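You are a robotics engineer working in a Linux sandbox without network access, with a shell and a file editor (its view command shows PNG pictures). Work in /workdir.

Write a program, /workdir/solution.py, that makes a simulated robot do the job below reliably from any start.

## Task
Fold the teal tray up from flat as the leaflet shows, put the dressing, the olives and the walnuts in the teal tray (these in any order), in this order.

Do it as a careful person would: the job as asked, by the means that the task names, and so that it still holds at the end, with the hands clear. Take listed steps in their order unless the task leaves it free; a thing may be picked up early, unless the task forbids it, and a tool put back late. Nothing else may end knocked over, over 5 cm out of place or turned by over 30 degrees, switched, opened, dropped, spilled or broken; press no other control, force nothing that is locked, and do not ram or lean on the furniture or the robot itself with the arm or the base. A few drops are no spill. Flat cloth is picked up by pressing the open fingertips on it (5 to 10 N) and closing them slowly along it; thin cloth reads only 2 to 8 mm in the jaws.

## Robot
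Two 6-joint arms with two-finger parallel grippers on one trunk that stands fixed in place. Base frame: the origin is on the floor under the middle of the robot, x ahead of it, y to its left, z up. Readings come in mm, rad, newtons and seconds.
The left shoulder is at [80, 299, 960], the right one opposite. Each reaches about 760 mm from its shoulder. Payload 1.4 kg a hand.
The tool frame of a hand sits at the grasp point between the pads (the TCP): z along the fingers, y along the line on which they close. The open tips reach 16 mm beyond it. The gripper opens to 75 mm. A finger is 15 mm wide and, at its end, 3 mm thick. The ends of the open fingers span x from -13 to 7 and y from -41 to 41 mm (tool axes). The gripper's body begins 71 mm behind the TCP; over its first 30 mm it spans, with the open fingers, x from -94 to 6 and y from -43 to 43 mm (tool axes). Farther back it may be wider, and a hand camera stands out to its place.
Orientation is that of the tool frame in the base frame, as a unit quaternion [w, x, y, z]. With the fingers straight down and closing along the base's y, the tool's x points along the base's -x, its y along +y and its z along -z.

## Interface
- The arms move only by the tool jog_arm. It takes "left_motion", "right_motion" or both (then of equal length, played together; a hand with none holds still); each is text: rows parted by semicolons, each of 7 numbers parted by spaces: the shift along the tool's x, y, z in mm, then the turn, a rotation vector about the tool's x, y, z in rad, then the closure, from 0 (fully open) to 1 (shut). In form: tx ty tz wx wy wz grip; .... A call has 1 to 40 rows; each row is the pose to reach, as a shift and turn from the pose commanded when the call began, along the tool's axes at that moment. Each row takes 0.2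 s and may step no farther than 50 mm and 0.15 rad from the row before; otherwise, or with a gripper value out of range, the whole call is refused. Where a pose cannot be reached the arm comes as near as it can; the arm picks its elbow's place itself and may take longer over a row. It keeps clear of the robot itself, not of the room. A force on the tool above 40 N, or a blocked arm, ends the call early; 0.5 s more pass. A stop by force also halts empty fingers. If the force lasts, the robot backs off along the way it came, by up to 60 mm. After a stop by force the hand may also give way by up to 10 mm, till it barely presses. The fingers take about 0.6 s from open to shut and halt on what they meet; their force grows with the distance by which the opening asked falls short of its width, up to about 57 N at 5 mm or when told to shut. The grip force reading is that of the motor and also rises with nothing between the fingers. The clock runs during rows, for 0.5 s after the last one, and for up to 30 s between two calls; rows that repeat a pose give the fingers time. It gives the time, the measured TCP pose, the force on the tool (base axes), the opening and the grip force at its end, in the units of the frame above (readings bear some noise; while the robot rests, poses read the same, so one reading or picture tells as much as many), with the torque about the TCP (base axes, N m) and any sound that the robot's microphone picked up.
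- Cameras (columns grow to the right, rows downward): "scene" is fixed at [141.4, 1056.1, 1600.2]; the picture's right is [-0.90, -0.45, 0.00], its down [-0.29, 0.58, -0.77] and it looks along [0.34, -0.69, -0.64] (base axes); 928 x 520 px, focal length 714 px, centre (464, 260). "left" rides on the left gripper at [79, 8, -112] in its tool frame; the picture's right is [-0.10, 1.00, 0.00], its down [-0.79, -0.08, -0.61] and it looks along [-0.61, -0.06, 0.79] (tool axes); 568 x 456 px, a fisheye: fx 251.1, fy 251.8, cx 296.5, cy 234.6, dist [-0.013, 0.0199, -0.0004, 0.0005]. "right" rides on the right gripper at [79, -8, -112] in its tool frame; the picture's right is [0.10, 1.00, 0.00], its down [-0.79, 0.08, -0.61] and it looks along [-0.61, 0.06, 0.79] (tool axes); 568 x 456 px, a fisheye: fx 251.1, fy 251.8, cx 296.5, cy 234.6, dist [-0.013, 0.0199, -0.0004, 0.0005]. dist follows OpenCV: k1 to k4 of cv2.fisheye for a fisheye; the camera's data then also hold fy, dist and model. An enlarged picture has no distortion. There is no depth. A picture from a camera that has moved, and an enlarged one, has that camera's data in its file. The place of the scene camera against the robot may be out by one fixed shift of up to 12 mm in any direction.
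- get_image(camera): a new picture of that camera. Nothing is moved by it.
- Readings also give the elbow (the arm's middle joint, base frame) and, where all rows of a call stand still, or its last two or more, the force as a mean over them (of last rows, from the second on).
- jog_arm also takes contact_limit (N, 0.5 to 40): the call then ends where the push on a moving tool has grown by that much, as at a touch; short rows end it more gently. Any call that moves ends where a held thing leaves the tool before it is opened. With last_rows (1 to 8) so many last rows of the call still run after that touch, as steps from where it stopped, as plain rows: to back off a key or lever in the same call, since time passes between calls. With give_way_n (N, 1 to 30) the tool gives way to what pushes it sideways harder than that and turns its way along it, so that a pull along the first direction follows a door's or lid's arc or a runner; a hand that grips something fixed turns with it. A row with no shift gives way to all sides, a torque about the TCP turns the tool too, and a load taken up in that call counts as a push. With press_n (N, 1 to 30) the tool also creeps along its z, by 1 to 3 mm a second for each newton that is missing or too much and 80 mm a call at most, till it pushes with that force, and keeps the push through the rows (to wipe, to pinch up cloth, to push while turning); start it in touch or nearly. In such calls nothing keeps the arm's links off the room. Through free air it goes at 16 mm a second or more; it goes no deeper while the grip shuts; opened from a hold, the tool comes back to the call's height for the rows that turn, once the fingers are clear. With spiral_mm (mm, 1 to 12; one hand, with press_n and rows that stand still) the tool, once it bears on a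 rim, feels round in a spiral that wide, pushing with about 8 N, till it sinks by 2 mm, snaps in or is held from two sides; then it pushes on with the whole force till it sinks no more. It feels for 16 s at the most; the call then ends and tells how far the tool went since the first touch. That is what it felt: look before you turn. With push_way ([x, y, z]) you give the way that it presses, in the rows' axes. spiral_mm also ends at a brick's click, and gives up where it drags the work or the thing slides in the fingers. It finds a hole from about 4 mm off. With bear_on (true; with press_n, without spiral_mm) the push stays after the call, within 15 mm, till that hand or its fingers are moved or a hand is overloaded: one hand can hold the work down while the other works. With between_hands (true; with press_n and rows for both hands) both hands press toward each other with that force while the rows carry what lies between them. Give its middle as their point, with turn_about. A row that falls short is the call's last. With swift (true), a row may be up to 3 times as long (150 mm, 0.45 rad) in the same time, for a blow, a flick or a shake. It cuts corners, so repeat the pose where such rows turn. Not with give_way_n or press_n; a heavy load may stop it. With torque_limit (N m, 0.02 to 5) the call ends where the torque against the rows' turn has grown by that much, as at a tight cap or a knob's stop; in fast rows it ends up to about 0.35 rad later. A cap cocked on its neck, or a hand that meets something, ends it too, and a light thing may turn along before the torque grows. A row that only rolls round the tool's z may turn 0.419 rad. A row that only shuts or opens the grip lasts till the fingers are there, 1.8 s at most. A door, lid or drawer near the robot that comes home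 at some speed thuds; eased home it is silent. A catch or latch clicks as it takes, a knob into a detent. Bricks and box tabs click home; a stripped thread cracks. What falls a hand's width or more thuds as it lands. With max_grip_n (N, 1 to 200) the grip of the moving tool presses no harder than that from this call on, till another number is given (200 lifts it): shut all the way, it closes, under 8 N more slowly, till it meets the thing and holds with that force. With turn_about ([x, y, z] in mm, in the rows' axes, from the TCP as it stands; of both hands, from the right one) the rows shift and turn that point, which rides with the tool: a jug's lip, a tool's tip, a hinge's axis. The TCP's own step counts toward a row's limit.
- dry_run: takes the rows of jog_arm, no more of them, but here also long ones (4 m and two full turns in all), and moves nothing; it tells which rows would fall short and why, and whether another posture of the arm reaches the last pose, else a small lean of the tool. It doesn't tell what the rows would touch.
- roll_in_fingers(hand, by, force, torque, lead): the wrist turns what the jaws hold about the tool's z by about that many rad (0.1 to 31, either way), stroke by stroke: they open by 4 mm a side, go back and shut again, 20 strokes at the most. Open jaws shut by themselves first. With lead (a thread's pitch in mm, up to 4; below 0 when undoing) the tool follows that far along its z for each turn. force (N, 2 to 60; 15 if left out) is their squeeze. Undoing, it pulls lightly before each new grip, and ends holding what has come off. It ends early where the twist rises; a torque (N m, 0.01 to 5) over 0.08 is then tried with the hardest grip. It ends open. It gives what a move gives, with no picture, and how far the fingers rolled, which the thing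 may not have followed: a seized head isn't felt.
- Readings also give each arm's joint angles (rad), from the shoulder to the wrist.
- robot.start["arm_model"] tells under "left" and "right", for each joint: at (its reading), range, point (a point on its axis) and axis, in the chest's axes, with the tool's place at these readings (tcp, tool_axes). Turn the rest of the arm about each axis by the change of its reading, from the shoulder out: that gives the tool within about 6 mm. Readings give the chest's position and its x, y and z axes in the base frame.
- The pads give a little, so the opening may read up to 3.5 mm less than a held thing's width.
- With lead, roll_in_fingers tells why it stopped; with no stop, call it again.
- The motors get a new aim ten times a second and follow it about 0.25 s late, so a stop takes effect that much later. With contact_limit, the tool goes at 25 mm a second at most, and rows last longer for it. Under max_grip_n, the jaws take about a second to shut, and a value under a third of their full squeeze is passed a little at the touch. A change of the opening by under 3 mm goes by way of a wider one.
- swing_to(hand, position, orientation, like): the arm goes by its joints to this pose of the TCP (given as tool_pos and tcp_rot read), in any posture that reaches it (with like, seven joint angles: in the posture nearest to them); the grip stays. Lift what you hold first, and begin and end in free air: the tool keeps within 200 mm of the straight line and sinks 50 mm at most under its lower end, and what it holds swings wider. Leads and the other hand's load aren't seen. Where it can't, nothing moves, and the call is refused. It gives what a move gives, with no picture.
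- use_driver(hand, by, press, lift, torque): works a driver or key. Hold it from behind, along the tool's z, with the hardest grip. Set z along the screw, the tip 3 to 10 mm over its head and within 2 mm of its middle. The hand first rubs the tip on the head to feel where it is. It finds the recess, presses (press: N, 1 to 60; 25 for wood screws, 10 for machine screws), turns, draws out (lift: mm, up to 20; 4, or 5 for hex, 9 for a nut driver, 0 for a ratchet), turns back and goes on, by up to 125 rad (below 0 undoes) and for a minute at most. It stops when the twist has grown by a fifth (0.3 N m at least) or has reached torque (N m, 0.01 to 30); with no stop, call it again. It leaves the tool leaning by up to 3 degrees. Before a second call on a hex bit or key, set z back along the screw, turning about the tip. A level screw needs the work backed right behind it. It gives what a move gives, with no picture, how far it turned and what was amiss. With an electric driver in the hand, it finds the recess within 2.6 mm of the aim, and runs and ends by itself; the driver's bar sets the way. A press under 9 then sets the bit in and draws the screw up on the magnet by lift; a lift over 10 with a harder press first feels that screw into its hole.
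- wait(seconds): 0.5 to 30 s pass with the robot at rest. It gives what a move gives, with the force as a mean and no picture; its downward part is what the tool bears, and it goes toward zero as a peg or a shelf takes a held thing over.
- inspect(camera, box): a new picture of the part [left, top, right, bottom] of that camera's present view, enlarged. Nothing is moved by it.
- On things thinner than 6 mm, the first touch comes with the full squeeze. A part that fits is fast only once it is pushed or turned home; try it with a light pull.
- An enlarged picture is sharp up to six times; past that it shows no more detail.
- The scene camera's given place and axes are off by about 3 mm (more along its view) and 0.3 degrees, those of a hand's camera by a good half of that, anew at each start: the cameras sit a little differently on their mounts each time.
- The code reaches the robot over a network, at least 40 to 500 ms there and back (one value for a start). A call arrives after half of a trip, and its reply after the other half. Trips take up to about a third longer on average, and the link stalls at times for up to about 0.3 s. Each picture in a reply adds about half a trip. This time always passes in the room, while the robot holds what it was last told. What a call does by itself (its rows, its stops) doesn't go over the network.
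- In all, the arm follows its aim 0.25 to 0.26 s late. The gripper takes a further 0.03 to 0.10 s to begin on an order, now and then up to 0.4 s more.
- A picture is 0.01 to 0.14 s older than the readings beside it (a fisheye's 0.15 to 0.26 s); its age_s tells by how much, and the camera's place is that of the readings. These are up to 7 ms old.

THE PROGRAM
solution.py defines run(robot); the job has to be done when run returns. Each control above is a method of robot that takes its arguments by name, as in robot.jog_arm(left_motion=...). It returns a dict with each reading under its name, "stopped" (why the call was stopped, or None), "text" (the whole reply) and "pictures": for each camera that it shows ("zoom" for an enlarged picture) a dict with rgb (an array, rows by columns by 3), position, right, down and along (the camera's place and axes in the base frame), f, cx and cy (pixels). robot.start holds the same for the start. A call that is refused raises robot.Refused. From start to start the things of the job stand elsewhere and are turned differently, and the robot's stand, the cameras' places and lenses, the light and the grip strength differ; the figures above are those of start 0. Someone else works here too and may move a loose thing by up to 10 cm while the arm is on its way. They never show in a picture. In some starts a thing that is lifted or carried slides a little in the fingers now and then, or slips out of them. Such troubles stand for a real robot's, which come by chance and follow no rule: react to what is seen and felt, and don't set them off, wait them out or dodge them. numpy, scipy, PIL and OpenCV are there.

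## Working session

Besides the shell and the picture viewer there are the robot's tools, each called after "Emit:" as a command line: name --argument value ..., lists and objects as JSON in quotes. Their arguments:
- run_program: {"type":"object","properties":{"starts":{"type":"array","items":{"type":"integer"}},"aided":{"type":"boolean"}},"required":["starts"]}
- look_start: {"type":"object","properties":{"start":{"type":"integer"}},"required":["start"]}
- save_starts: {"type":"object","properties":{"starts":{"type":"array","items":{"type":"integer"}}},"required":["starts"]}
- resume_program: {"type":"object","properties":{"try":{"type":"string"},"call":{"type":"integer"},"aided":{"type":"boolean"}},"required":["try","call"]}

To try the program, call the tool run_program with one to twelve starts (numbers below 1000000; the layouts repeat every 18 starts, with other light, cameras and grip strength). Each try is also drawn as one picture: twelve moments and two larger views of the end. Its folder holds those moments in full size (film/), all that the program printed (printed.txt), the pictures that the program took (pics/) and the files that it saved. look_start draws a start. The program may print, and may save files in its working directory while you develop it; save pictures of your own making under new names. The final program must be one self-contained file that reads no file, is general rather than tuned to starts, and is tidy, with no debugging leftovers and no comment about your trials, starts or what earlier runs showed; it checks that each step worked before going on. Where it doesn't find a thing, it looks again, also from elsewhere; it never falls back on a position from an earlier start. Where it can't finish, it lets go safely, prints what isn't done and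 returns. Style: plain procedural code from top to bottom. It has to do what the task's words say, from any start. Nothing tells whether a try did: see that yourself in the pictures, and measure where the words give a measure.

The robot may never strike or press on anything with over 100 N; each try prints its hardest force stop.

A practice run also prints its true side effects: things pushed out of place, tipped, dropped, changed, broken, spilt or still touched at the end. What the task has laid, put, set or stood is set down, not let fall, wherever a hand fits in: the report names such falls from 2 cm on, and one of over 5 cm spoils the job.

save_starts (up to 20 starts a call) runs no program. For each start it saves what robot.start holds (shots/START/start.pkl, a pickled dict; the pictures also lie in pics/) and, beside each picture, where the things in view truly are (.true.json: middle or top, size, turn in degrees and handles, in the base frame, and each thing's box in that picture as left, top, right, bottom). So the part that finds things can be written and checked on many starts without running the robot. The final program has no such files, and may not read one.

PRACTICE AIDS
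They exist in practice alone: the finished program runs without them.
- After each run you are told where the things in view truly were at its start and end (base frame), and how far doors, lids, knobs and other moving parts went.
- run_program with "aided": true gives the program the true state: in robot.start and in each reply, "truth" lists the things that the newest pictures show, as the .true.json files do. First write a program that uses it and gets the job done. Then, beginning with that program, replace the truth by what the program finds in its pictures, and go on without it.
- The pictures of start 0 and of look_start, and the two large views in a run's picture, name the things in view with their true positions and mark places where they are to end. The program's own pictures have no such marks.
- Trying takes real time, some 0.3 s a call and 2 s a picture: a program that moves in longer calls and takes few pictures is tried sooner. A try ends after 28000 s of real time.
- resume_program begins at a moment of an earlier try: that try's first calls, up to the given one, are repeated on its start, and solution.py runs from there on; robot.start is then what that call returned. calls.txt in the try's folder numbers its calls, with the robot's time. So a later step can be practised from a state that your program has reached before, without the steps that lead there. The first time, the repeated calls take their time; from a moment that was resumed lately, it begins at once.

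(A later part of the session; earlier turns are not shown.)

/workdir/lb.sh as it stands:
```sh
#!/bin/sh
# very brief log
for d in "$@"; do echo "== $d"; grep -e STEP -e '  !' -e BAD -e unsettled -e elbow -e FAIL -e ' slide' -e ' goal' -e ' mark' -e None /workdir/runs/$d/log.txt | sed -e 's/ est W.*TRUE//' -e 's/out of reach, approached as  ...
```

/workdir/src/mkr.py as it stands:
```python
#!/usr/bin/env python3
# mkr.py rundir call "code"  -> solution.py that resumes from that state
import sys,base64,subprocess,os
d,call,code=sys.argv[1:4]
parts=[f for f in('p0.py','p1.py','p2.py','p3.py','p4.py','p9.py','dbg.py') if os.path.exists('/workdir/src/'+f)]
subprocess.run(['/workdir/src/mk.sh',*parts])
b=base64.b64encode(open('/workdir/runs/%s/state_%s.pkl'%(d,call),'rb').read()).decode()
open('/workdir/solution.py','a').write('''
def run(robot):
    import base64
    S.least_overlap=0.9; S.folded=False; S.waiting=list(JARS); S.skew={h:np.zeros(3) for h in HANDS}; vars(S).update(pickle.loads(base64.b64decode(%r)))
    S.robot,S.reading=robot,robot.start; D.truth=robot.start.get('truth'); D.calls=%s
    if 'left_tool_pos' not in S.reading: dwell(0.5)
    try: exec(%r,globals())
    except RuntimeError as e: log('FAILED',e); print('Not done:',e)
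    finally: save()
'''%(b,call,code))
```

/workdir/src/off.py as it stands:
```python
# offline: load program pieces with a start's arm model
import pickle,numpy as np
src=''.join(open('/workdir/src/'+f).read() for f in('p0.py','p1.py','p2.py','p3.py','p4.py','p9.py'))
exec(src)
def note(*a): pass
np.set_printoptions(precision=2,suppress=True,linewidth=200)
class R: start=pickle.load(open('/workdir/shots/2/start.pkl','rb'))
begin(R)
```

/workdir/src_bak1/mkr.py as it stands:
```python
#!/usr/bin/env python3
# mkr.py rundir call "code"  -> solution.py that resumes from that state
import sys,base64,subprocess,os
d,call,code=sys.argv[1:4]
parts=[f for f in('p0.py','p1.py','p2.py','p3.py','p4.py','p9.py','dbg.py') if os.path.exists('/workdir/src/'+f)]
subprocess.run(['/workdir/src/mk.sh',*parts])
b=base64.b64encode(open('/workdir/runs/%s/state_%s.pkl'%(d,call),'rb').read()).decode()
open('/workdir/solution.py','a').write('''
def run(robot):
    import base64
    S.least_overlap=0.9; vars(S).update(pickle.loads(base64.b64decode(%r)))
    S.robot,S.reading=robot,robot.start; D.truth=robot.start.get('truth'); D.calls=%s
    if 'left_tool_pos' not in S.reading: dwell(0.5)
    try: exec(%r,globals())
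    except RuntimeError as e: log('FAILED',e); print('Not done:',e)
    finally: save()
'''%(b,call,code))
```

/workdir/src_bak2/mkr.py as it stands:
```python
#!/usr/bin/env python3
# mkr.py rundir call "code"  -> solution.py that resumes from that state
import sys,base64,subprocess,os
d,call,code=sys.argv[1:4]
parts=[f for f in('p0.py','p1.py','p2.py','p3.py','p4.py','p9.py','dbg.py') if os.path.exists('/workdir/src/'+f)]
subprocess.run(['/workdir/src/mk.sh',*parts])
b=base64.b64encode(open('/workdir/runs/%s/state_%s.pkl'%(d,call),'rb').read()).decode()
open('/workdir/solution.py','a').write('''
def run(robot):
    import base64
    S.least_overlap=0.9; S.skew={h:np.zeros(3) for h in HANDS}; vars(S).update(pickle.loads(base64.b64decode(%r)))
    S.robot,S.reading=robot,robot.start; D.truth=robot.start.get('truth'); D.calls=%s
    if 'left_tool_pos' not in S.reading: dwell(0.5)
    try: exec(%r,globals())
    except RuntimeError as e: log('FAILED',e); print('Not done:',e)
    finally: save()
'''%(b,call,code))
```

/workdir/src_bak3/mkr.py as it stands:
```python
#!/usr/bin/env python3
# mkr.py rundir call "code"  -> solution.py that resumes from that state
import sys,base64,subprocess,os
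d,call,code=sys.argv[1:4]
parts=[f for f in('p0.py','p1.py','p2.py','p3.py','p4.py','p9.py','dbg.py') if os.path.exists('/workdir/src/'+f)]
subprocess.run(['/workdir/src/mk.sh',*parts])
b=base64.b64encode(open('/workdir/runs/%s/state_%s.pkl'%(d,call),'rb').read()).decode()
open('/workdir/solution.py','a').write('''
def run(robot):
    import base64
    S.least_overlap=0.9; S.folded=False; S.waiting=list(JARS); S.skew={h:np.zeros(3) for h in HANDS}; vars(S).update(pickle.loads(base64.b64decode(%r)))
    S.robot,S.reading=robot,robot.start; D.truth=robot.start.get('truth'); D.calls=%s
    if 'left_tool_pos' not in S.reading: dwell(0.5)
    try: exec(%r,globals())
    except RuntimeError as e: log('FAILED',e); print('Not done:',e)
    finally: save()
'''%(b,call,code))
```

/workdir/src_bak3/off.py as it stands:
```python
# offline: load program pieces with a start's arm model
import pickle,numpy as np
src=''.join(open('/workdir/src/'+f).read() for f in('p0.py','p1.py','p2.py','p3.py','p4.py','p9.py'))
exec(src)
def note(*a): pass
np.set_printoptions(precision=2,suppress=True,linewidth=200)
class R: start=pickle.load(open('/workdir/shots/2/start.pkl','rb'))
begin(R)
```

Emit:
run_program --starts '[1,7,17,9,3,4]' --aided true

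```text
start 1: the program ran to its end; ended at 960 s after 483 calls; force stops 0; side effects: none; picture: runs/078_start1/film.png
truly, at the start (base frame, mm): teal tray middle [381.0, 89.0, 741.0], turned -50.0 degrees; dressing middle [462.0, -272.0, 796.0], turned -159.0 degrees; teal tray inside top [384.0, 91.0, 742.0], turned -50.0 degrees; olives middle [385.0, -248.0, 790.0], turned -151.0 degrees; walnuts middle [309.0, -225.0, 783.0], turned -143.0 degrees; teal tray left outer wall middle [299.0, 186.0, 741.0], turned to 0.0 degrees (shut 90.0, open 0.0); teal tray left front ear middle [252.0, 140.0, 741.0], turned to 0.0 degrees (shut 90.0, open 0.0); teal tray left wall top middle [284.0, 203.0, 741.0], turned to -0.0 degrees (shut 90.0, open 0.0); teal tray front wall middle [330.0, 45.0, 741.0], turned to -0.0 degrees (shut 90.0, open 0.0); teal tray left inner wall middle [269.0, 221.0, 741.0], turned to -0.0 degrees (shut 90.0, open 0.0); teal tray left back ear middle [352.0, 225.0, 741.0], turned to 0.0 degrees (shut 90.0, open 0.0); teal tray back wall middle [432.0, 132.0, 741.0], turned to -0.0 degrees (shut 90.0, open 0.0); teal tray right front ear middle [411.0, -47.0, 741.0], turned to 0.0 degrees (shut 90.0, open 0.0); teal tray right outer wall middle [463.0, -8.0, 741.0], turned to 0.0 degrees (shut 90.0, open 0.0); prep board middle [385.0, -248.0, 746.0], turned -107.0 degrees; teal tray right back ear middle [510.0, 38.0, 741.0], turned to 0.0 degrees (shut 90.0, open 0.0)
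truly, at the end (base frame, mm): teal tray middle [363.0, 149.0, 741.0], turned -106.0 degrees; dressing middle [344.0, 78.0, 786.0], turned -103.0 degrees; teal tray inside top [367.0, 148.0, 742.0], turned -106.0 degrees; olives middle [367.0, 139.0, 780.0], turned -99.0 degrees; walnuts middle [386.0, 199.0, 773.0], turned -102.0 degrees; prep board middle [385.0, -249.0, 746.0], turned -107.0 degrees; teal tray left wall top middle [392.0, 248.0, 783.0], turned to 88.2 degrees (shut 90.0, open 0.0); teal tray left outer wall middle [392.0, 251.0, 762.0], turned to 89.3 degrees (shut 90.0, open 0.0); teal tray left inner wall middle [391.0, 246.0, 763.0], turned to 90.8 degrees (shut 90.0, open 0.0); teal tray right wall top middle [334.0, 49.0, 783.0], turned to 94.7 degrees (shut 90.0, open 0.0); teal tray right outer wall middle [334.0, 47.0, 762.0], turned to 89.3 degrees (shut 90.0, open 0.0); teal tray right back ear middle [360.0, 42.0, 760.0], turned to 89.3 degrees (shut 90.0, open 0.0); teal tray front wall middle [318.0, 162.0, 762.0], turned to 89.0 degrees (shut 90.0, open 0.0); teal tray right inner wall middle [335.0, 52.0, 762.0], turned to 84.3 degrees (shut 90.0, open 0.0); teal tray right front ear middle [308.0, 57.0, 761.0], turned to 89.3 degrees (shut 90.0, open 0.0); teal tray back wall middle [407.0, 136.0, 762.0], turned to 89.7 degrees (shut 90.0, open 0.0)
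truly, parts that move: teal tray left outer wall turns from 90 (shut) to 0 (open) degrees: 0 at the start, -0.1 to 90.7 on the way, 89.3 at the end; teal tray left front ear turns from 90 (shut) to 0 (open) degrees: 0 at the start, -18.7 to 169.1 on the way, 89.3 at the end; teal tray left wall top turns from 90 (shut) to 0 (open) degrees: -0 at the start, -0 to 101.1 on the way, 88.2 at the end; teal tray front wall turns from 90 (shut) to 0 (open) degrees: -0 at the start, -0 to 145.5 on the way, 89 at the end; teal tray left inner wall turns from 90 (shut) to 0 (open) degrees: -0 at the start, -0 to 107.1 on the way, 90.8 at the end; teal tray left back ear turns from 90 (shut) to 0 (open) degrees: 0 at the start, -17.5 to 165.6 on the way, 89.3 at the end; teal tray back wall turns from 90 (shut) to 0 (open) degrees: -0 at the start, -0 to 145 on the way, 89.7 at the end; teal tray right front ear turns from 90 (shut) to 0 (open) degrees: 0 at the start, -18.7 to 159.9 on the way, 89.3 at the end

start 7: the program ran to its end; ended at 848 s after 407 calls; force stops 0; side effects: none; picture: runs/078_start7/film.png
truly, at the start (base frame, mm): teal tray middle [329.0, 133.0, 741.0], turned 44.0 degrees; dressing middle [361.0, -265.0, 796.0], turned 50.0 degrees; teal tray inside top [326.0, 136.0, 742.0], turned 44.0 degrees; olives middle [440.0, -248.0, 790.0], turned 58.0 degrees; walnuts middle [518.0, -231.0, 783.0], turned 66.0 degrees; teal tray back wall middle [283.0, 182.0, 741.0], turned to -0.0 degrees (shut 90.0, open 0.0); teal tray right outer wall middle [421.0, 221.0, 741.0], turned to 0.0 degrees (shut 90.0, open 0.0); teal tray right back ear middle [372.0, 265.0, 741.0], turned to 0.0 degrees (shut 90.0, open 0.0); teal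 tray front wall middle [376.0, 85.0, 741.0], turned to -0.0 degrees (shut 90.0, open 0.0); teal tray right wall top middle [438.0, 238.0, 741.0], turned to -0.0 degrees (shut 90.0, open 0.0); teal tray right front ear middle [463.0, 171.0, 741.0], turned to 0.0 degrees (shut 90.0, open 0.0); teal tray right inner wall middle [454.0, 253.0, 741.0], turned to -0.0 degrees (shut 90.0, open 0.0); teal tray left outer wall middle [238.0, 46.0, 741.0], turned to 0.0 degrees (shut 90.0, open 0.0); teal tray left back ear middle [196.0, 96.0, 741.0], turned to 0.0 degrees (shut 90.0, open 0.0); teal tray left front ear middle [286.0, 1.0, 741.0], turned to 0.0 degrees (shut 90.0, open 0.0); teal tray left wall top middle [221.0, 29.0, 741.0], turned to -0.0 degrees (shut 90.0, open 0.0)
truly, at the end (base frame, mm): teal tray middle [377.0, 139.0, 741.0], turned 79.0 degrees; dressing middle [366.0, -261.0, 796.0], turned 51.0 degrees; teal tray inside top [373.0, 140.0, 742.0], turned 79.0 degrees; olives middle [441.0, -248.0, 790.0], turned 58.0 degrees; walnuts middle [519.0, -231.0, 783.0], turned 66.0 degrees; prep board middle [441.0, -248.0, 746.0], turned 102.0 degrees; teal tray right wall top middle [396.0, 241.0, 783.0], turned to 89.6 degrees (shut 90.0, open 0.0); teal tray right back ear middle [370.0, 246.0, 760.0], turned to 89.3 degrees (shut 90.0, open 0.0); teal tray right outer wall middle [397.0, 243.0, 762.0], turned to 89.3 degrees (shut 90.0, open 0.0); teal tray right inner wall middle [396.0, 238.0, 763.0], turned to 89.4 degrees (shut 90.0, open 0.0); teal tray left wall top middle [357.0, 37.0, 783.0], turned to 88.5 degrees (shut 90.0, open 0.0); teal tray right front ear middle [423.0, 236.0, 760.0], turned to 89.3 degrees (shut 90.0, open 0.0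); teal tray left front ear middle [384.0, 32.0, 760.0], turned to 89.3 degrees (shut 90.0, open 0.0); teal tray left outer wall middle [357.0, 35.0, 762.0], turned to 89.3 degrees (shut 90.0, open 0.0); teal tray left inner wall middle [358.0, 40.0, 763.0], turned to 90.5 degrees (shut 90.0, open 0.0); teal tray back wall middle [332.0, 147.0, 762.0], turned to 89.7 degrees (shut 90.0, open 0.0)
truly, parts that move: teal tray back wall turns from 90 (shut) to 0 (open) degrees: -0 at the start, -0 to 148.4 on the way, 89.7 at the end; teal tray right outer wall turns from 90 (shut) to 0 (open) degrees: 0 at the start, -0.6 to 90.6 on the way, 89.3 at the end; teal tray right back ear turns from 90 (shut) to 0 (open) degrees: 0 at the start, -27.3 to 172 on the way, 89.3 at the end; teal tray front wall turns from 90 (shut) to 0 (open) degrees: -0 at the start, -0 to 142.4 on the way, 89.5 at the end; teal tray right wall top turns from 90 (shut) to 0 (open) degrees: -0 at the start, -0 to 103.6 on the way, 89.6 at the end; teal tray right front ear turns from 90 (shut) to 0 (open) degrees: 0 at the start, -10.4 to 148.2 on the way, 89.3 at the end; teal tray right inner wall turns from 90 (shut) to 0 (open) degrees: -0 at the start, -0 to 105.6 on the way, 89.4 at the end; teal tray left outer wall turns from 90 (shut) to 0 (open) degrees: 0 at the start, -0.1 to 90.7 on the way, 89.3 at the end
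Not done: putting in the dressing, putting in the olives, putting in the walnuts (the tray was lost from sight)

start 17: the program ran to its end; ended at 866 s after 448 calls; force stops 0; side effects: none; picture: runs/078_start17/film.png
truly, at the start (base frame, mm): teal tray middle [442.0, 24.0, 741.0], turned -36.0 degrees; dressing middle [527.0, -262.0, 796.0], turned 8.0 degrees; teal tray inside top [444.0, 27.0, 742.0], turned -36.0 degrees; olives middle [597.0, -301.0, 790.0], turned 16.0 degrees; walnuts middle [666.0, -341.0, 783.0], turned 24.0 degrees; teal tray left wall top middle [320.0, 112.0, 741.0], turned to -0.0 degrees (shut 90.0, open 0.0); teal tray left outer wall middle [339.0, 98.0, 741.0], turned to 0.0 degrees (shut 90.0, open 0.0); teal tray left inner wall middle [302.0, 125.0, 741.0], turned to -0.0 degrees (shut 90.0, open 0.0); teal tray left front ear middle [304.0, 42.0, 741.0], turned to 0.0 degrees (shut 90.0, open 0.0); teal tray left back ear middle [381.0, 148.0, 741.0], turned to 0.0 degrees (shut 90.0, open 0.0); teal tray front wall middle [403.0, -31.0, 741.0], turned to -0.0 degrees (shut 90.0, open 0.0); teal tray back wall middle [481.0, 78.0, 741.0], turned to -0.0 degrees (shut 90.0, open 0.0); teal tray right outer wall middle [545.0, -50.0, 741.0], turned to 0.0 degrees (shut 90.0, open 0.0); teal tray right front ear middle [503.0, -101.0, 741.0], turned to 0.0 degrees (shut 90.0, open 0.0); teal tray right back ear middle [580.0, 5.0, 741.0], turned to 0.0 degrees (shut 90.0, open 0.0); teal tray right wall top middle [564.0, -64.0, 741.0], turned to -0.0 degrees (shut 90.0, open 0.0)
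truly, at the end (base frame, mm): teal tray middle [372.0, 146.0, 741.0], turned -103.0 degrees; dressing middle [383.0, 198.0, 786.0], turned 72.0 degrees; teal tray inside top [376.0, 145.0, 742.0], turned -103.0 degrees; olives middle [373.0, 147.0, 780.0], turned 85.0 degrees; walnuts middle [359.0, 86.0, 773.0], turned 96.0 degrees; teal tray left wall top middle [395.0, 248.0, 783.0], turned to 90.5 degrees (shut 90.0, open 0.0); teal tray left outer wall middle [396.0, 250.0, 762.0], turned to 89.3 degrees (shut 90.0, open 0.0); teal tray left inner wall middle [395.0, 245.0, 763.0], turned to 88.5 degrees (shut 90.0, open 0.0); teal tray right wall top middle [350.0, 45.0, 783.0], turned to 90.2 degrees (shut 90.0, open 0.0); teal tray right outer wall middle [349.0, 43.0, 762.0], turned to 89.3 degrees (shut 90.0, open 0.0); teal tray right inner wall middle [350.0, 48.0, 763.0], turned to 88.8 degrees (shut 90.0, open 0.0); teal tray front wall middle [327.0, 156.0, 762.0], turned to 89.5 degrees (shut 90.0, open 0.0); teal tray back wall middle [417.0, 136.0, 762.0], turned to 91.4 degrees (shut 90.0, open 0.0); prep board middle [597.0, -301.0, 746.0], turned 60.0 degrees
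truly, parts that move: teal tray left wall top turns from 90 (shut) to 0 (open) degrees: -0 at the start, -0 to 103.7 on the way, 90.5 at the end; teal tray left outer wall turns from 90 (shut) to 0 (open) degrees: 0 at the start, -0.1 to 90.7 on the way, 89.3 at the end; teal tray left inner wall turns from 90 (shut) to 0 (open) degrees: -0 at the start, -0 to 107.8 on the way, 88.5 at the end; teal tray left front ear turns from 90 (shut) to 0 (open) degrees: 0 at the start, -16.2 to 172 on the way, 89.6 at the end; teal tray left back ear turns from 90 (shut) to 0 (open) degrees: 0 at the start, -24.1 to 157.4 on the way, 89.4 at the end; teal tray front wall turns from 90 (shut) to 0 (open) degrees: -0 at the start, -0.1 to 144.8 on the way, 89.5 at the end; teal tray back wall turns from 90 (shut) to 0 (open) degrees: -0 at the start, -0 to 147.4 on the way, 91.4 at the end; teal tray right outer wall turns from 90 (shut) to 0 (open) degrees: 0 at the start, -0.1 to 90.8 on the way, 89.3 at the end

start 9: the program ran to its end; ended at 789 s after 389 calls; force stops 0; side effects: none; picture: runs/078_start9/film.png
truly, at the start (base frame, mm): teal tray middle [440.0, 118.0, 741.0], turned 82.0 degrees; dressing middle [433.0, -237.0, 796.0], turned 107.0 degrees; teal tray inside top [436.0, 118.0, 742.0], turned 82.0 degrees; olives middle [462.0, -163.0, 790.0], turned 115.0 degrees; walnuts middle [491.0, -88.0, 783.0], turned 123.0 degrees; teal tray back wall middle [373.0, 127.0, 741.0], turned to -0.0 degrees (shut 90.0, open 0.0); teal tray left back ear middle [359.0, 5.0, 741.0], turned to 0.0 degrees (shut 90.0, open 0.0); teal tray left outer wall middle [423.0, -8.0, 741.0], turned to -0.0 degrees (shut 90.0, open 0.0); teal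 tray right back ear middle [392.0, 248.0, 741.0], turned to -0.0 degrees (shut 90.0, open 0.0); teal tray left wall top middle [419.0, -31.0, 741.0], turned to 0.0 degrees (shut 90.0, open 0.0); teal tray left inner wall middle [416.0, -54.0, 741.0], turned to 0.0 degrees (shut 90.0, open 0.0); teal tray front wall middle [506.0, 109.0, 741.0], turned to -0.0 degrees (shut 90.0, open 0.0); teal tray right outer wall middle [457.0, 244.0, 741.0], turned to 0.0 degrees (shut 90.0, open 0.0); teal tray left front ear middle [488.0, -12.0, 741.0], turned to 0.0 degrees (shut 90.0, open 0.0); teal tray right wall top middle [460.0, 267.0, 741.0], turned to -0.0 degrees (shut 90.0, open 0.0); teal tray right inner wall middle [463.0, 289.0, 741.0], turned to -0.0 degrees (shut 90.0, open 0.0)
truly, at the end (base frame, mm): teal tray middle [385.0, 198.0, 741.0], turned 75.0 degrees; dressing middle [439.0, -232.0, 796.0], turned 106.0 degrees; teal tray inside top [381.0, 199.0, 742.0], turned 75.0 degrees; olives middle [462.0, -163.0, 790.0], turned 115.0 degrees; walnuts middle [491.0, -88.0, 783.0], turned 123.0 degrees; prep board middle [462.0, -163.0, 746.0], turned 159.0 degrees; teal tray right wall top middle [413.0, 298.0, 783.0], turned to 88.1 degrees (shut 90.0, open 0.0); teal tray right outer wall middle [413.0, 300.0, 762.0], turned to 89.3 degrees (shut 90.0, open 0.0); teal tray right inner wall middle [412.0, 295.0, 763.0], turned to 90.9 degrees (shut 90.0, open 0.0); teal tray right front ear middle [439.0, 291.0, 761.0], turned to 89.3 degrees (shut 90.0, open 0.0); teal tray back wall middle [341.0, 210.0, 762.0], turned to 89.9 degrees (shut 90.0, open 0.0); teal tray front wall middle [430.0, 186.0, 762.0], turned to 89.0 degrees (shut 90.0, open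 0.0); teal tray left wall top middle [358.0, 98.0, 783.0], turned to 88.8 degrees (shut 90.0, open 0.0); teal tray left front ear middle [384.0, 91.0, 761.0], turned to 89.4 degrees (shut 90.0, open 0.0); teal tray left outer wall middle [357.0, 96.0, 762.0], turned to 89.3 degrees (shut 90.0, open 0.0); teal tray left inner wall middle [358.0, 101.0, 763.0], turned to 90.2 degrees (shut 90.0, open 0.0)
truly, parts that move: teal tray back wall turns from 90 (shut) to 0 (open) degrees: -0 at the start, -0 to 147.2 on the way, 89.9 at the end; teal tray left back ear turns from 90 (shut) to 0 (open) degrees: 0 at the start, -23.8 to 163.8 on the way, 89.3 at the end; teal tray left outer wall turns from 90 (shut) to 0 (open) degrees: -0 at the start, -0 to 90.7 on the way, 89.3 at the end; teal tray right back ear turns from 90 (shut) to 0 (open) degrees: -0 at the start, -23.8 to 170.1 on the way, 89.3 at the end; teal tray left wall top turns from 90 (shut) to 0 (open) degrees: 0 at the start, 0 to 102.9 on the way, 88.8 at the end; teal tray left inner wall turns from 90 (shut) to 0 (open) degrees: 0 at the start, 0 to 106.1 on the way, 90.2 at the end; teal tray front wall turns from 90 (shut) to 0 (open) degrees: -0 at the start, -0 to 143.4 on the way, 89 at the end; teal tray right outer wall turns from 90 (shut) to 0 (open) degrees: 0 at the start, 0 to 90.5 on the way, 89.3 at the end
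Not done: putting in the dressing, putting in the olives, putting in the walnuts (the tray was lost from sight)

start 3: the program ran to its end; ended at 920 s after 412 calls; force stops 0; side effects: none; picture: runs/078_start3/film.png
truly, at the start (base frame, mm): teal tray middle [507.0, 178.0, 741.0], turned -122.0 degrees; dressing middle [542.0, -125.0, 796.0], turned -127.0 degrees; teal tray inside top [511.0, 176.0, 742.0], turned -122.0 degrees; olives middle [464.0, -145.0, 790.0], turned -119.0 degrees; walnuts middle [387.0, -165.0, 783.0], turned -111.0 degrees; prep board middle [464.0, -145.0, 746.0], turned -75.0 degrees; teal tray right front ear middle [387.0, 109.0, 741.0], turned to 0.0 degrees (shut 90.0, open 0.0); teal tray front wall middle [450.0, 214.0, 741.0], turned to -0.0 degrees (shut 90.0, open 0.0); teal tray right inner wall middle [415.0, 32.0, 741.0], turned to -0.0 degrees (shut 90.0, open 0.0); teal tray right outer wall middle [439.0, 71.0, 741.0], turned to 0.0 degrees (shut 90.0, open 0.0); teal tray right wall top middle [427.0, 51.0, 741.0], turned to -0.0 degrees (shut 90.0, open 0.0); teal tray left front ear middle [517.0, 317.0, 741.0], turned to 0.0 degrees (shut 90.0, open 0.0); teal tray right back ear middle [497.0, 40.0, 741.0], turned to 0.0 degrees (shut 90.0, open 0.0); teal tray back wall middle [564.0, 142.0, 741.0], turned to -0.0 degrees (shut 90.0, open 0.0); teal tray left outer wall middle [575.0, 286.0, 741.0], turned to 0.0 degrees (shut 90.0, open 0.0); teal tray left wall top middle [587.0, 305.0, 741.0], turned to -0.0 degrees (shut 90.0, open 0.0)
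truly, at the end (base frame, mm): teal tray middle [388.0, 148.0, 741.0], turned -102.0 degrees; dressing middle [376.0, 80.0, 786.0], turned -78.0 degrees; teal tray inside top [392.0, 148.0, 742.0], turned -102.0 degrees; olives middle [384.0, 141.0, 780.0], turned -70.0 degrees; walnuts middle [390.0, 195.0, 773.0], turned -67.0 degrees; teal tray left wall top middle [410.0, 250.0, 783.0], turned to 88.2 degrees (shut 90.0, open 0.0); prep board middle [464.0, -145.0, 746.0], turned -76.0 degrees; teal tray left outer wall middle [410.0, 252.0, 762.0], turned to 89.3 degrees (shut 90.0, open 0.0); teal tray left inner wall middle [409.0, 247.0, 763.0], turned to 90.8 degrees (shut 90.0, open 0.0); teal tray right wall top middle [367.0, 47.0, 783.0], turned to 88.2 degrees (shut 90.0, open 0.0); teal tray right outer wall middle [367.0, 45.0, 762.0], turned to 89.3 degrees (shut 90.0, open 0.0); teal tray right inner wall middle [368.0, 50.0, 763.0], turned to 90.8 degrees (shut 90.0, open 0.0); teal tray right back ear middle [394.0, 41.0, 761.0], turned to 89.5 degrees (shut 90.0, open 0.0); teal tray front wall middle [343.0, 158.0, 762.0], turned to 90.0 degrees (shut 90.0, open 0.0); teal tray back wall middle [434.0, 139.0, 762.0], turned to 88.9 degrees (shut 90.0, open 0.0)
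truly, parts that move: teal tray right front ear turns from 90 (shut) to 0 (open) degrees: 0 at the start, -24.2 to 165 on the way, 89.3 at the end; teal tray front wall turns from 90 (shut) to 0 (open) degrees: -0 at the start, -0.1 to 147.3 on the way, 90 at the end; teal tray right inner wall turns from 90 (shut) to 0 (open) degrees: -0 at the start, -0 to 108.1 on the way, 90.8 at the end; teal tray right outer wall turns from 90 (shut) to 0 (open) degrees: 0 at the start, -0.1 to 90.8 on the way, 89.3 at the end; teal tray right wall top turns from 90 (shut) to 0 (open) degrees: -0 at the start, -0 to 102.8 on the way, 88.2 at the end; teal tray left front ear turns from 90 (shut) to 0 (open) degrees: 0 at the start, -24.2 to 172 on the way, 89.3 at the end; teal tray right back ear turns from 90 (shut) to 0 (open) degrees: 0 at the start, -16.7 to 172 on the way, 89.5 at the end; teal tray back wall turns from 90 (shut) to 0 (open) degrees: -0 at the start, -0 to 144.7 on the way, 88.9 at the end

start 4: the program ran to its end; ended at 1052 s after 472 calls; force stops 1, the hardest at 48 N; side effects: none; picture: runs/078_start4/film.png
truly, at the start (base frame, mm): teal tray middle [437.0, 168.0, 741.0], turned 117.0 degrees; dressing middle [339.0, -148.0, 796.0], turned 33.0 degrees; teal tray inside top [434.0, 166.0, 742.0], turned 117.0 degrees; olives middle [419.0, -155.0, 790.0], turned 41.0 degrees; walnuts middle [499.0, -162.0, 783.0], turned 49.0 degrees; teal tray back wall middle [377.0, 138.0, 741.0], turned to -0.0 degrees (shut 90.0, open 0.0); teal tray right back ear middle [324.0, 248.0, 741.0], turned to 0.0 degrees (shut 90.0, open 0.0); teal tray right outer wall middle [381.0, 281.0, 741.0], turned to 0.0 degrees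 (shut 90.0, open 0.0); teal tray right wall top middle [370.0, 302.0, 741.0], turned to -0.0 degrees (shut 90.0, open 0.0); teal tray right inner wall middle [360.0, 323.0, 741.0], turned to -0.0 degrees (shut 90.0, open 0.0); teal tray front wall middle [497.0, 198.0, 741.0], turned to -0.0 degrees (shut 90.0, open 0.0); teal tray right front ear middle [441.0, 307.0, 741.0], turned to 0.0 degrees (shut 90.0, open 0.0); teal tray left back ear middle [434.0, 29.0, 741.0], turned to 0.0 degrees (shut 90.0, open 0.0); teal tray left outer wall middle [494.0, 54.0, 741.0], turned to 0.0 degrees (shut 90.0, open 0.0); teal tray left wall top middle [505.0, 33.0, 741.0], turned to -0.0 degrees (shut 90.0, open 0.0); teal tray left front ear middle [551.0, 87.0, 741.0], turned to 0.0 degrees (shut 90.0, open 0.0)
truly, at the end (base frame, mm): teal tray middle [389.0, 164.0, 741.0], turned 84.0 degrees; dressing middle [339.0, -148.0, 796.0], turned 33.0 degrees; teal tray inside top [385.0, 165.0, 742.0], turned 84.0 degrees; olives middle [419.0, -155.0, 790.0], turned 41.0 degrees; walnuts middle [499.0, -162.0, 783.0], turned 49.0 degrees; teal tray right front ear middle [444.0, 281.0, 761.0], turned to 17.1 degrees (shut 90.0, open 0.0); teal tray right back ear middle [373.0, 267.0, 760.0], turned to 98.2 degrees (shut 90.0, open 0.0); teal tray right inner wall middle [406.0, 335.0, 751.0], turned to 1.4 degrees (shut 90.0, open 0.0); teal tray right wall top middle [404.0, 314.0, 743.0], turned to 20.4 degrees (shut 90.0, open 0.0); teal tray right outer wall middle [402.0, 291.0, 741.0], turned to 1.1 degrees (shut 90.0, open 0.0); teal tray front wall middle [438.0, 160.0, 762.0], turned to 81.9 degrees (shut 90.0, open 0.0); teal tray back wall middle [344.0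, 169.0, 762.0], turned to 91.8 degrees (shut 90.0, open 0.0); teal tray left wall top middle [379.0, 61.0, 783.0], turned to 87.2 degrees (shut 90.0, open 0.0); tray leaflet middle [672.0, 261.0, 873.0], turned -88.0 degrees; teal tray left inner wall middle [379.0, 64.0, 763.0], turned to 91.8 degrees (shut 90.0, open 0.0); teal tray left front ear middle [409.0, 58.0, 763.0], turned to 89.7 degrees (shut 90.0, open 0.0)
truly, parts that move: teal tray back wall turns from 90 (shut) to 0 (open) degrees: -0 at the start, -0.1 to 150 on the way, 91.8 at the end; teal tray right back ear turns from 90 (shut) to 0 (open) degrees: 0 at the start, -29.6 to 172 on the way, 98.2 at the end; teal tray right outer wall turns from 90 (shut) to 0 (open) degrees: 0 at the start, -0.1 to 6.2 on the way, 1.1 at the end; teal tray right wall top turns from 90 (shut) to 0 (open) degrees: -0 at the start, -0 to 39.2 on the way, 20.4 at the end; teal tray right inner wall turns from 90 (shut) to 0 (open) degrees: -0 at the start, -0 to 8.3 on the way, 1.4 at the end; teal tray front wall turns from 90 (shut) to 0 (open) degrees: -0 at the start, -0 to 140.6 on the way, 81.9 at the end; teal tray right front ear turns from 90 (shut) to 0 (open) degrees: 0 at the start, -6.7 to 22.2 on the way, 17.1 at the end; teal tray left back ear turns from 90 (shut) to 0 (open) degrees: 0 at the start, -29.6 to 147.9 on the way, 89.4 at the end
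Not done: folding the tray, putting in the dressing, putting in the olives, putting in the walnuts (the outer did not stay bent)
```

```bash
cd /workdir; for s in 7 9; do tail -12 runs/078_start$s/log.txt | cut -c1-200; done; ./lb.sh 078_start4; grep -h -e elbow -e unsettled runs/078_start{1,7,17,9,3}/log.txt | cut -c1-120 | awk '{print $3,$4}' | sort | uniq -c
```

```text
374 774s    seat l [99. -3.  2.] c [103.   0.  -5.] F [ 0.  6. 28.] g 6.4 
382 789s    look l 202 0.97  d17 [76. 16. 86.] [-1.  4.] w-=91/90 w+=90/90 o+=90/89
382 789s STEP ('outer', 1) est W 91 90 |85 84 o90 t90 i90 |84 85 o90 t90 i90 TRUE (377 139 y79 t0) W 90 90 |89 89 o89 t90 i89 |89 89 o89 t88 i90
387 802s survey {'dressing': array([  5.,   4., -11.]), 'olives': array([ 1.,  7., -6.]), 'walnuts': array([ 3., 10., -9.])}
387 802s mark dressing (377 139 y79 t0) W 90 90 |89 89 o89 t90 i89 |89 89 o89 t88 i90
389 805s    jar dressing true [ 361. -265.  840.] seen-prior [ 1. -4.  5.] seen-true [ 6.  1. -5.]
391 808s    jar dressing true [ 361. -265.  840.] seen-prior [1. 1. 2.] seen-true [ 7.  2. -3.]
393 813s   grip dressing tcp [ 370. -263.  815.] c [ 370. -263.  814.] F [-2. -0. -0.] g 46.8 ([362.0, -265.0, 796.0], 0, array([-399.,  -62.,   56.]))
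395 821s   grip dressing tcp [360.  67. 923.] c [362.  70. 923.] F [-1. -2. -2.] g 46.8 ([357.0, 57.0, 900.0], 2, array([-84.,   4., 160.]))
396 821s    look r 56 0.65  d145 [ 75.   3. 162.] [-1.  1.] 
398 826s   grip dressing tcp [343. -74. 920.] c [343. -75. 922.] F [ 1.  0. -1.] g 46.8 ([339.0, -83.0, 899.0], 2, array([-225.,   -5.,  159.]))
399 826s    look r 26 0.03 BAD d7 [-61.  -1. 160.] [-0.  1.] 
356 717s    seat l [103.  -1.  -6.] c [103.   0.  -8.] F [1. 0. 7.] g 6.5 
364 732s    look l 203 0.97  d6 [65. -1. 87.] [ 2. -2.] w-=93/90 w+=91/90 o+=92/89
364 732s STEP ('outer', 1) est W 93 91 |88 85 o92 t90 i90 |86 87 o89 t90 i90 TRUE (385 198 y75 t0) W 90 90 |89 89 o89 t88 i91 |89 89 o89 t89 i90
369 744s survey {'dressing': array([ 10.,   4., -21.]), 'olives': array([ 17.,   4., -22.]), 'walnuts': array([ 7., -3., -6.])}
369 744s mark dressing (385 198 y75 t0) W 89 90 |89 89 o89 t88 i91 |89 89 o89 t89 i90
371 747s    jar dressing true [ 433. -237.  840.] seen-prior [ 1. -4. 21.] seen-true [12. -0. -0.]
373 750s    jar dressing true [ 433. -237.  840.] seen-prior [1. 1. 2.] seen-true [12.  1.  2.]
375 755s   grip dressing tcp [ 449. -236.  821.] c [ 448. -236.  820.] F [0. 1. 2.] g 44.5 ([434.0, -239.0, 796.0], 1, array([-409., -160.,   56.]))
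377 762s   grip dressing tcp [358. 133. 922.] c [359. 136. 925.] F [-1. -2. -2.] g 44.5 ([355.0, 111.0, 895.0], 2, array([-92.,   6., 155.]))
378 762s    look r 50 0.92  d124 [ 61.   1. 158.] [-1.  2.] 
380 767s   grip dressing tcp [324.  12. 925.] c [324.  13. 928.] F [ 1.  2. -2.] g 44.5 ([318.0, -7.0, 898.0], 0, array([-215.,   12.,  158.]))
381 767s    look r 24 0.05 BAD d7 [-66.  10. 160.] [-1.  3.] 
== 078_start4
3 5s goal 214.0 345 140 (437 168 y117 t0) W -0 -0
5 8s slide [-94. -37.   0.] -18.258362990772852 (437 168 y117 t0) W -0 -0
15 27s slide [-28.  -4.   0.] -17.25188706233574 (370 136 y116 t0) W 0 0
30 56s slide [-1.  2.  0.] -1.268589773184246 (342 129 y100 t0) W 0 0
58 112s STEP ('wall', -1) (346 128 y102 t0) W 32 0
76 149s STEP ('wall', 1) (345 126 y101 t0) W 37 22
94 189s STEP ('wall', -1) (345 127 y102 t0) W 83 22
104 206s   ! ['stopped in row 3 (right hand): the force on the tool passed its limit at 48 N (the readings are from after the stop); the commanded pose is now the me']
107 212s    unsettled l [ 50. -17. 102.] c [65.  0. 89.] F [ 0. -1. -0.] g 0.0 
110 218s    unsettled l [ 50. -17. 102.] c [65.  0. 89.] F [-1. -1. -1.] g 0.0 
112 219s STEP ('wall', 1) (352 128 y103 t0) W 83 22
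132 265s STEP ('wall', 1) (354 127 y103 t0) W 83 89 |-1 -14 o0 t1 i-0 |-1 -14 o0 t1 i-0
134 271s mark bring [ 6. 12.  0.] -20.57470007568189 (354 127 y103 t0) W 83 89 |-1 -14 o0 t1 i-0 |-1 -14 o0 t1 i-0
146 292s mark bring [ -8. -11.   0.] 1.4193347076528227 (360 141 y82 t0) W 83 88 |-1 -14 o-0 t1 i-0 |-1 -14 o1 t1 i-0
171 350s STEP ('ear', 1, 1) (357 142 y82 t0) W 83 89 |-1 99 o1 t1 i-0 |-1 -14 o1 t1 i-0
198 406s STEP ('ear', 1, -1) (358 142 y82 t0) W 83 89 |13 99 o0 t1 i-0 |-1 -14 o1 t1 i-0
221 458s STEP ('ear', 1, -1) (362 143 y81 t0) W 83 89 |15 99 o0 t1 i-0 |-1 -13 o0 t1 i-0
222 463s mark bring [ 2. -2.  0.] 181.73344592025956 (362 143 y81 t0) W 83 89 |15 99 o0 t1 i-0 |-1 -13 o0 t1 i-0
238 496s mark bring [-14.   2.   0.] 1.2438882497093005 (382 140 y82 t0) W 83 89 |15 99 o0 t1 i-0 |-1 -13 o1 t1 i-0
266 563s STEP ('ear', 1, 1) (376 140 y82 t0) W 89 83 |-13 99 o1 t1 i-0 |99 15 o0 t1 i-0
293 620s STEP ('ear', 1, -1) (378 140 y82 t0) W 89 83 |84 99 o1 t1 i-0 |99 15 o0 t1 i-0
294 625s mark bring [-16.   0.   0.] 1.1396946537911532 (378 140 y82 t0) W 89 83 |84 99 o1 t1 i-0 |99 15 o0 t1 i-0
310 665s STEP ('outer', 1) (379 142 y82 t0) W 87 83 |83 98 o29 t1 i1 |99 15 o0 t1 i-0
332 716s   ! ['heard: click']
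340 732s STEP ('outer', 1) (378 141 y82 t0) W 86 91 |89 89 o89 t88 i91 |99 15 o0 t1 i-0
341 737s mark bring [-15.   1.   0.] 181.17515295869356 (378 141 y82 t0) W 86 91 |89 89 o89 t88 i91 |99 15 o0 t1 i-0
357 771s mark bring [-13.  -7.   0.] 1.0687249024499579 (379 149 y83 t0) W 86 90 |89 89 o89 t88 i91 |99 15 o1 t1 i0
374 809s    unsettled l [62. 46. 97.] c [71. 47. 87.] F [-4.  3. 11.] g 1.4 
381 830s STEP ('outer', 1) (375 153 y83 t0) W 82 92 |17 98 o0 t19 i1 |90 89 o89 t88 i91
399 872s STEP ('outer', 1) (382 154 y83 t0) W 82 92 |17 98 o1 t19 i1 |90 89 o89 t88 i91
407 892s    unsettled l [59. 45. 98.] c [71. 46. 87.] F [-4. -0. 10.] g 1.1 
414 914s STEP ('outer', 1) (384 160 y84 t0) W 82 92 |17 98 o0 t20 i1 |90 89 o89 t87 i92
432 956s STEP ('outer', 1) (384 159 y84 t0) W 82 91 |17 98 o1 t20 i1 |90 89 o89 t87 i92
450 1000s STEP ('outer', 1) (383 164 y85 t0) W 82 92 |17 98 o0 t20 i1 |90 89 o89 t87 i92
468 1043s STEP ('outer', 1) (389 164 y84 t0) W 82 92 |17 98 o1 t20 i1 |90 89 o89 t87 i92
      2 elbow r
      8 unsettled r
```

```bash
cd /workdir; sed -n '/^9[5-9] /,/^112 /p;/^14[7-9] /,/^222 /p' runs/078_start4/log.txt | cut -c1-170; cd src; python3 vl.py 078_start4 $(grep " look l" ../runs/078_start4/log.txt | awk '$1>=165 && $1<=221 {print $1}' | tail -6)
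```

```text
97 195s    look l 157 0.98  d6 [19. -9. 61.] [-0. -1.] 
99 197s    look l 147 0.98  d3 [ 16. -16.  59.] [-1. -1.] 
100 200s    press l [24. -7. -2.] c [ 55.  22. -18.] F [ 0. -2. 24.] g 0.0 
101 200s    look r 101 0.98  d2 [-73. 106.  64.] [-1.  1.] w+=22/22
103 203s    look r 83 0.97  d2 [-57.  92.   3.] [-0.  2.] 
104 206s   ! ['stopped in row 3 (right hand): the force on the tool passed its limit at 48 N (the readings are from after the stop); the commanded pose is now the me']
104 206s    80 r [-58.  87.   5.] c [-58.  87.   5.] F [-1. -1.  2.] g 0.0 
107 212s    unsettled l [ 50. -17. 102.] c [65.  0. 89.] F [ 0. -1. -0.] g 0.0 
110 218s    unsettled l [ 50. -17. 102.] c [65.  0. 89.] F [-1. -1. -1.] g 0.0 
112 219s    look l 162 0.98  d8 [ 60. -16. 100.] [-1. -1.] w-=83/83 w+=22/22 e++=-3/0
148 296s    look l 160 0.96  d14 [ 84. -10.  88.] [ 1. -3.] w-=85/83 w+=89/88 e++=-14/-14 e+-=-1/-1 e-+=-13/-14 e--=-1/-1
150 301s    look r 145 0.98  d13 [-64.  -6.  81.] [-1.  1.] 
154 310s    look r 119 0.97  d3 [-35.  46.  58.] [-1.  1.] 
156 314s    pinch r [-30.  47.  14.] c [-30.  46.  13.] F [-0. -0.  0.] g 1.1 
159 318s    look l 216 0.94  d18 [135.  73.  53.] [ 1. -1.] 
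161 321s    look l 209 0.94  d2 [135.  85.  51.] [-1. -4.] 
163 334s    ear l [73. 23. 10.] c [72. 28. 10.] F [ 1. -2. -1.] g 0.0 
171 350s    look l 151 0.97  d16 [65. 10. 88.] [-1. -4.] w-=84/83 w+=90/89 e++=83/99
171 350s STEP ('ear', 1, 1) est W 84 90 |-1 83 o0 t0 i0 |-1 -13 o0 t0 i0 TRUE (357 142 y82 t0) W 83 89 |-1 99 o1 t1 i-0 |-1 -14 o1 t1 i-0
175 359s    look r 180 0.97  d1 [-33. -51.  64.] [-1.  1.] 
177 361s    look r 182 0.97  d3 [-39. -48.  59.] [-0.  2.] 
179 364s    look r 187 0.97  d2 [-33. -50.  64.] [-1.  1.] 
181 367s    look r 175 0.97  d2 [-36. -45.  59.] [-1.  1.] 
183 371s    pinch r [-29. -48.  16.] c [-30. -48.  13.] F [-1.  1.  1.] g 1.1 
186 375s    look l 78 0.98  d17 [126. -74.  53.] [ 1. -1.] 
188 378s    look l 109 0.98  d2 [133. -67.  53.] [-2. -3.] 
190 391s    ear l [ 73. -28.  11.] c [ 72. -28.  10.] F [-1.  0.  1.] g 0.0 
198 406s    look l 155 0.97  d20 [83. 10. 83.] [-1. -2.] w-=84/83 w+=90/89 e+-=15/13
198 406s STEP ('ear', 1, -1) est W 84 90 |15 83 o0 t0 i0 |-1 -13 o0 t0 i0 TRUE (358 142 y82 t0) W 83 89 |13 99 o0 t1 i-0 |-1 -14 o1 t1 i-0
202 416s    look r 177 0.97  d4 [-32. -44.  65.] [-1.  1.] 
204 418s    look r 180 0.97  d2 [-37. -50.  62.] [-1.  1.] 
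206 423s    pinch r [-31. -48.  13.] c [-30. -48.  13.] F [ 0. -0.  1.] g 1.1 
209 427s    look l 107 0.98  d19 [121. -67.  57.] [ 1. -1.] 
211 429s    look l 101 0.98  d1 [134. -67.  54.] [-1. -1.] 
213 442s    ear l [ 73. -29.   9.] c [ 72. -28.  10.] F [0. 1. 1.] g 0.0 
221 458s    look l 156 0.97  d21 [85.  9. 81.] [-1. -1.] w-=85/83 w+=90/89 e+-=90/15
221 458s STEP ('ear', 1, -1) est W 85 90 |90 83 o0 t0 i0 |-1 -13 o0 t0 i0 TRUE (362 143 y81 t0) W 83 89 |15 99 o0 t1 i-0 |-1 -13 o0 t1 i-0
222 463s mark bring [ 2. -2.  0.] 181.73344592025956 (362 143 y81 t0) W 83 89 |15 99 o0 t1 i-0 |-1 -13 o0 t1 i-0
```

View /tmp/v.png

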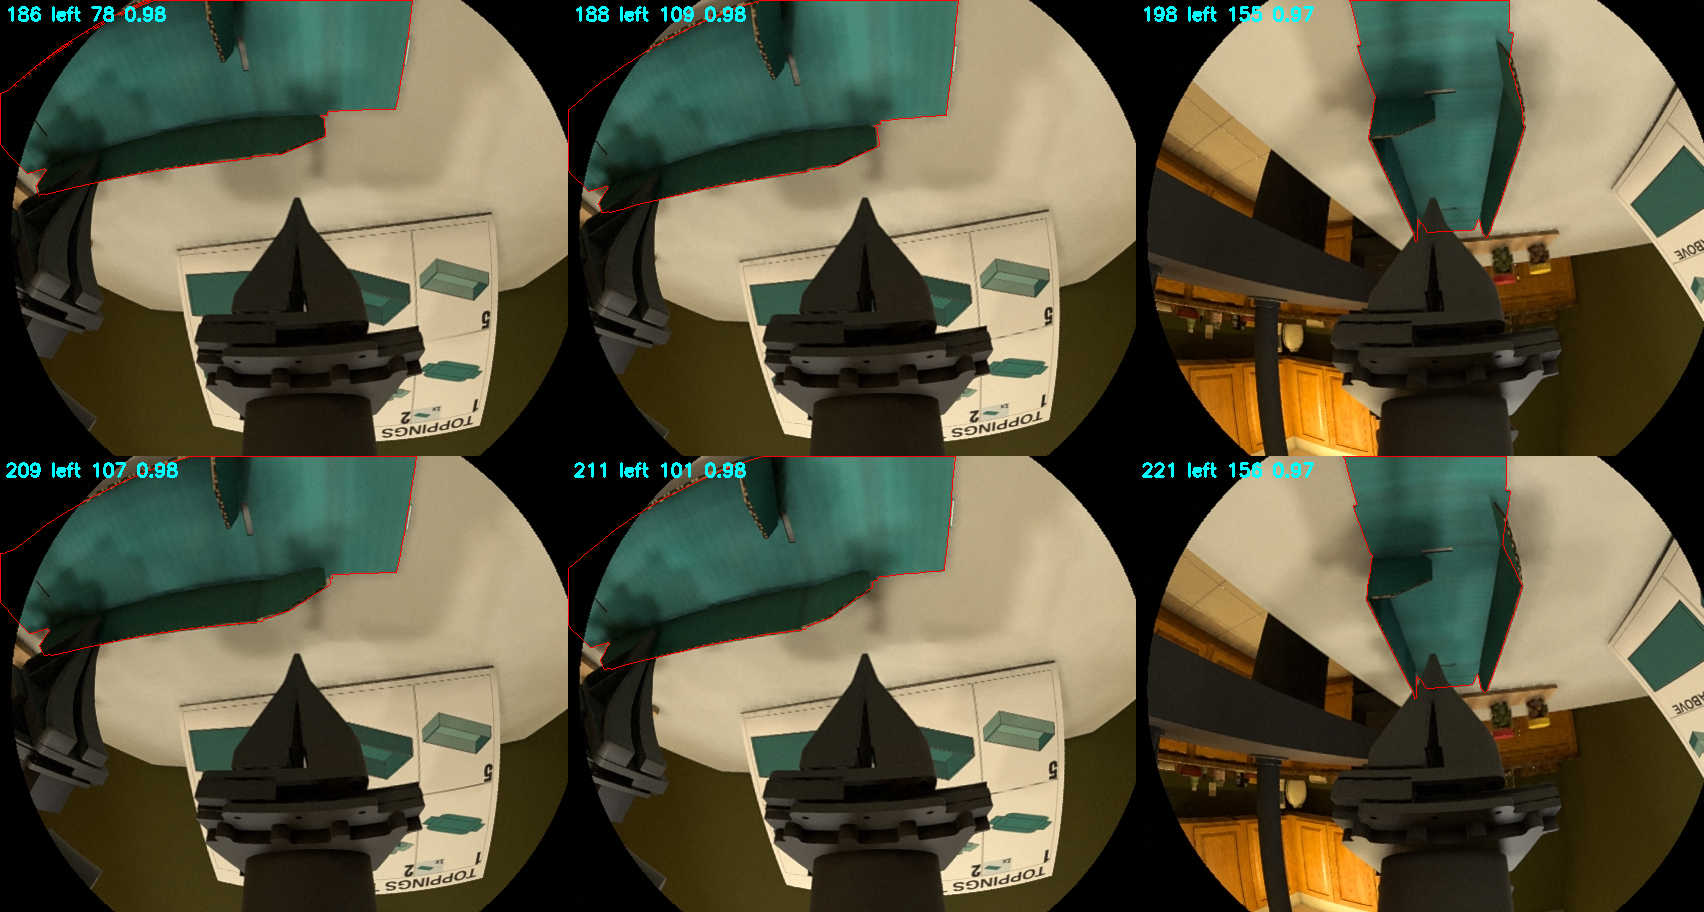

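```bash
cd /workdir/src; python3 mkr.py 078_start4 171 "
VERBOSE=True
ear=('ear',1,-1); side=-1
wall, axes = ('wall', side), lean(-90, 15 - 5 * side)
glide('left', at('left', [133, 0, 80], axes, TIP), closure=1)
pinch('right', wall, -30, 32)
glide('right', raised(S.command['right'], 4), speed=10)
note('tip','held','right',TIP)
S.angles[wall]=90
arrive('left', [135, side * 72, 55], axes, TIP, span=45)
for u,v in (135,72),(135, 62),(134.5,50), (134, 40), (132, 30),(130,20), (128, 11):
    move({'left': [at('left', [u, side * v, 10], axes, TIP)]}, step=5)
    note('tip','s','left',TIP); log('    right',tip_in_tray('right',TIP))
"
```

```text
(no output)
```

Emit:
resume_program --try "078_start4" --call 171 --aided true

```text
start 4: the program ran to its end; ended at 388 s after 27 calls; force stops 1, the hardest at 48 N; side effects: topping tray front is still touched; picture: runs/079_start4/film.png
truly, at the start (base frame, mm): teal tray middle [437.0, 168.0, 741.0], turned 117.0 degrees; dressing middle [339.0, -148.0, 796.0], turned 33.0 degrees; teal tray inside top [434.0, 166.0, 742.0], turned 117.0 degrees; olives middle [419.0, -155.0, 790.0], turned 41.0 degrees; walnuts middle [499.0, -162.0, 783.0], turned 49.0 degrees; teal tray back wall middle [377.0, 138.0, 741.0], turned to -0.0 degrees (shut 90.0, open 0.0); teal tray right back ear middle [324.0, 248.0, 741.0], turned to 0.0 degrees (shut 90.0, open 0.0); teal tray right outer wall middle [381.0, 281.0, 741.0], turned to 0.0 degrees (shut 90.0, open 0.0); teal tray right wall top middle [370.0, 302.0, 741.0], turned to -0.0 degrees (shut 90.0, open 0.0); teal tray right inner wall middle [360.0, 323.0, 741.0], turned to -0.0 degrees (shut 90.0, open 0.0); teal tray front wall middle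 [497.0, 198.0, 741.0], turned to -0.0 degrees (shut 90.0, open 0.0); teal tray right front ear middle [441.0, 307.0, 741.0], turned to 0.0 degrees (shut 90.0, open 0.0); teal tray left back ear middle [434.0, 29.0, 741.0], turned to 0.0 degrees (shut 90.0, open 0.0); teal tray left outer wall middle [494.0, 54.0, 741.0], turned to 0.0 degrees (shut 90.0, open 0.0); teal tray left wall top middle [505.0, 33.0, 741.0], turned to -0.0 degrees (shut 90.0, open 0.0); teal tray left front ear middle [551.0, 87.0, 741.0], turned to 0.0 degrees (shut 90.0, open 0.0)
truly, at the end (base frame, mm): teal tray middle [357.0, 141.0, 742.0], turned 82.0 degrees; dressing middle [339.0, -148.0, 796.0], turned 33.0 degrees; teal tray inside top [353.0, 141.0, 743.0], turned 82.0 degrees; olives middle [419.0, -155.0, 790.0], turned 41.0 degrees; teal tray right wall top middle [378.0, 290.0, 741.0], turned to 0.8 degrees (shut 90.0, open 0.0); teal tray right outer wall middle [375.0, 267.0, 741.0], turned to 0.5 degrees (shut 90.0, open 0.0); teal tray right inner wall middle [381.0, 312.0, 741.0], turned to -0.0 degrees (shut 90.0, open 0.0); teal tray right front ear middle [415.0, 256.0, 760.0], turned to 16.5 degrees (shut 90.0, open 0.0); teal tray front wall middle [403.0, 135.0, 763.0], turned to 89.5 degrees (shut 90.0, open 0.0); teal tray right back ear middle [344.0, 244.0, 761.0], turned to 98.7 degrees (shut 90.0, open 0.0); teal tray left front ear middle [386.0, 13.0, 762.0], turned to -0.9 degrees (shut 90.0, open 0.0); teal tray left outer wall middle [340.0, 15.0, 743.0], turned to 0.7 degrees (shut 90.0, open 0.0); teal tray back wall middle [311.0, 147.0, 763.0], turned to 89.1 degrees (shut 90.0, open 0.0); teal tray left wall top middle [336.0, -8.0, 744.0],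 turned to 0.8 degrees (shut 90.0, open 0.0); teal tray left back ear middle [290.0, 27.0, 762.0], turned to -13.5 degrees (shut 90.0, open 0.0); teal tray left inner wall middle [333.0, -30.0, 744.0], turned to -0.0 degrees (shut 90.0, open 0.0)
truly, parts that move: teal tray back wall turns from 90 (shut) to 0 (open) degrees: -0 at the start, -0.1 to 150 on the way, 89.1 at the end; teal tray right back ear turns from 90 (shut) to 0 (open) degrees: 0 at the start, -29.6 to 172 on the way, 98.7 at the end; teal tray right outer wall turns from 90 (shut) to 0 (open) degrees: 0 at the start, -0.1 to 0.9 on the way, 0.5 at the end; teal tray right wall top turns from 90 (shut) to 0 (open) degrees: -0 at the start, -0 to 1 on the way, 0.8 at the end; teal tray right inner wall turns from 90 (shut) to 0 (open) degrees: -0 at the start, -0 to -0 on the way, -0 at the end; teal tray front wall turns from 90 (shut) to 0 (open) degrees: -0 at the start, -0 to 140.6 on the way, 89.5 at the end; teal tray right front ear turns from 90 (shut) to 0 (open) degrees: 0 at the start, -6.7 to 38.9 on the way, 16.5 at the end; teal tray left back ear turns from 90 (shut) to 0 (open) degrees: 0 at the start, -29.6 to 0.5 on the way, -13.5 at the end
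```

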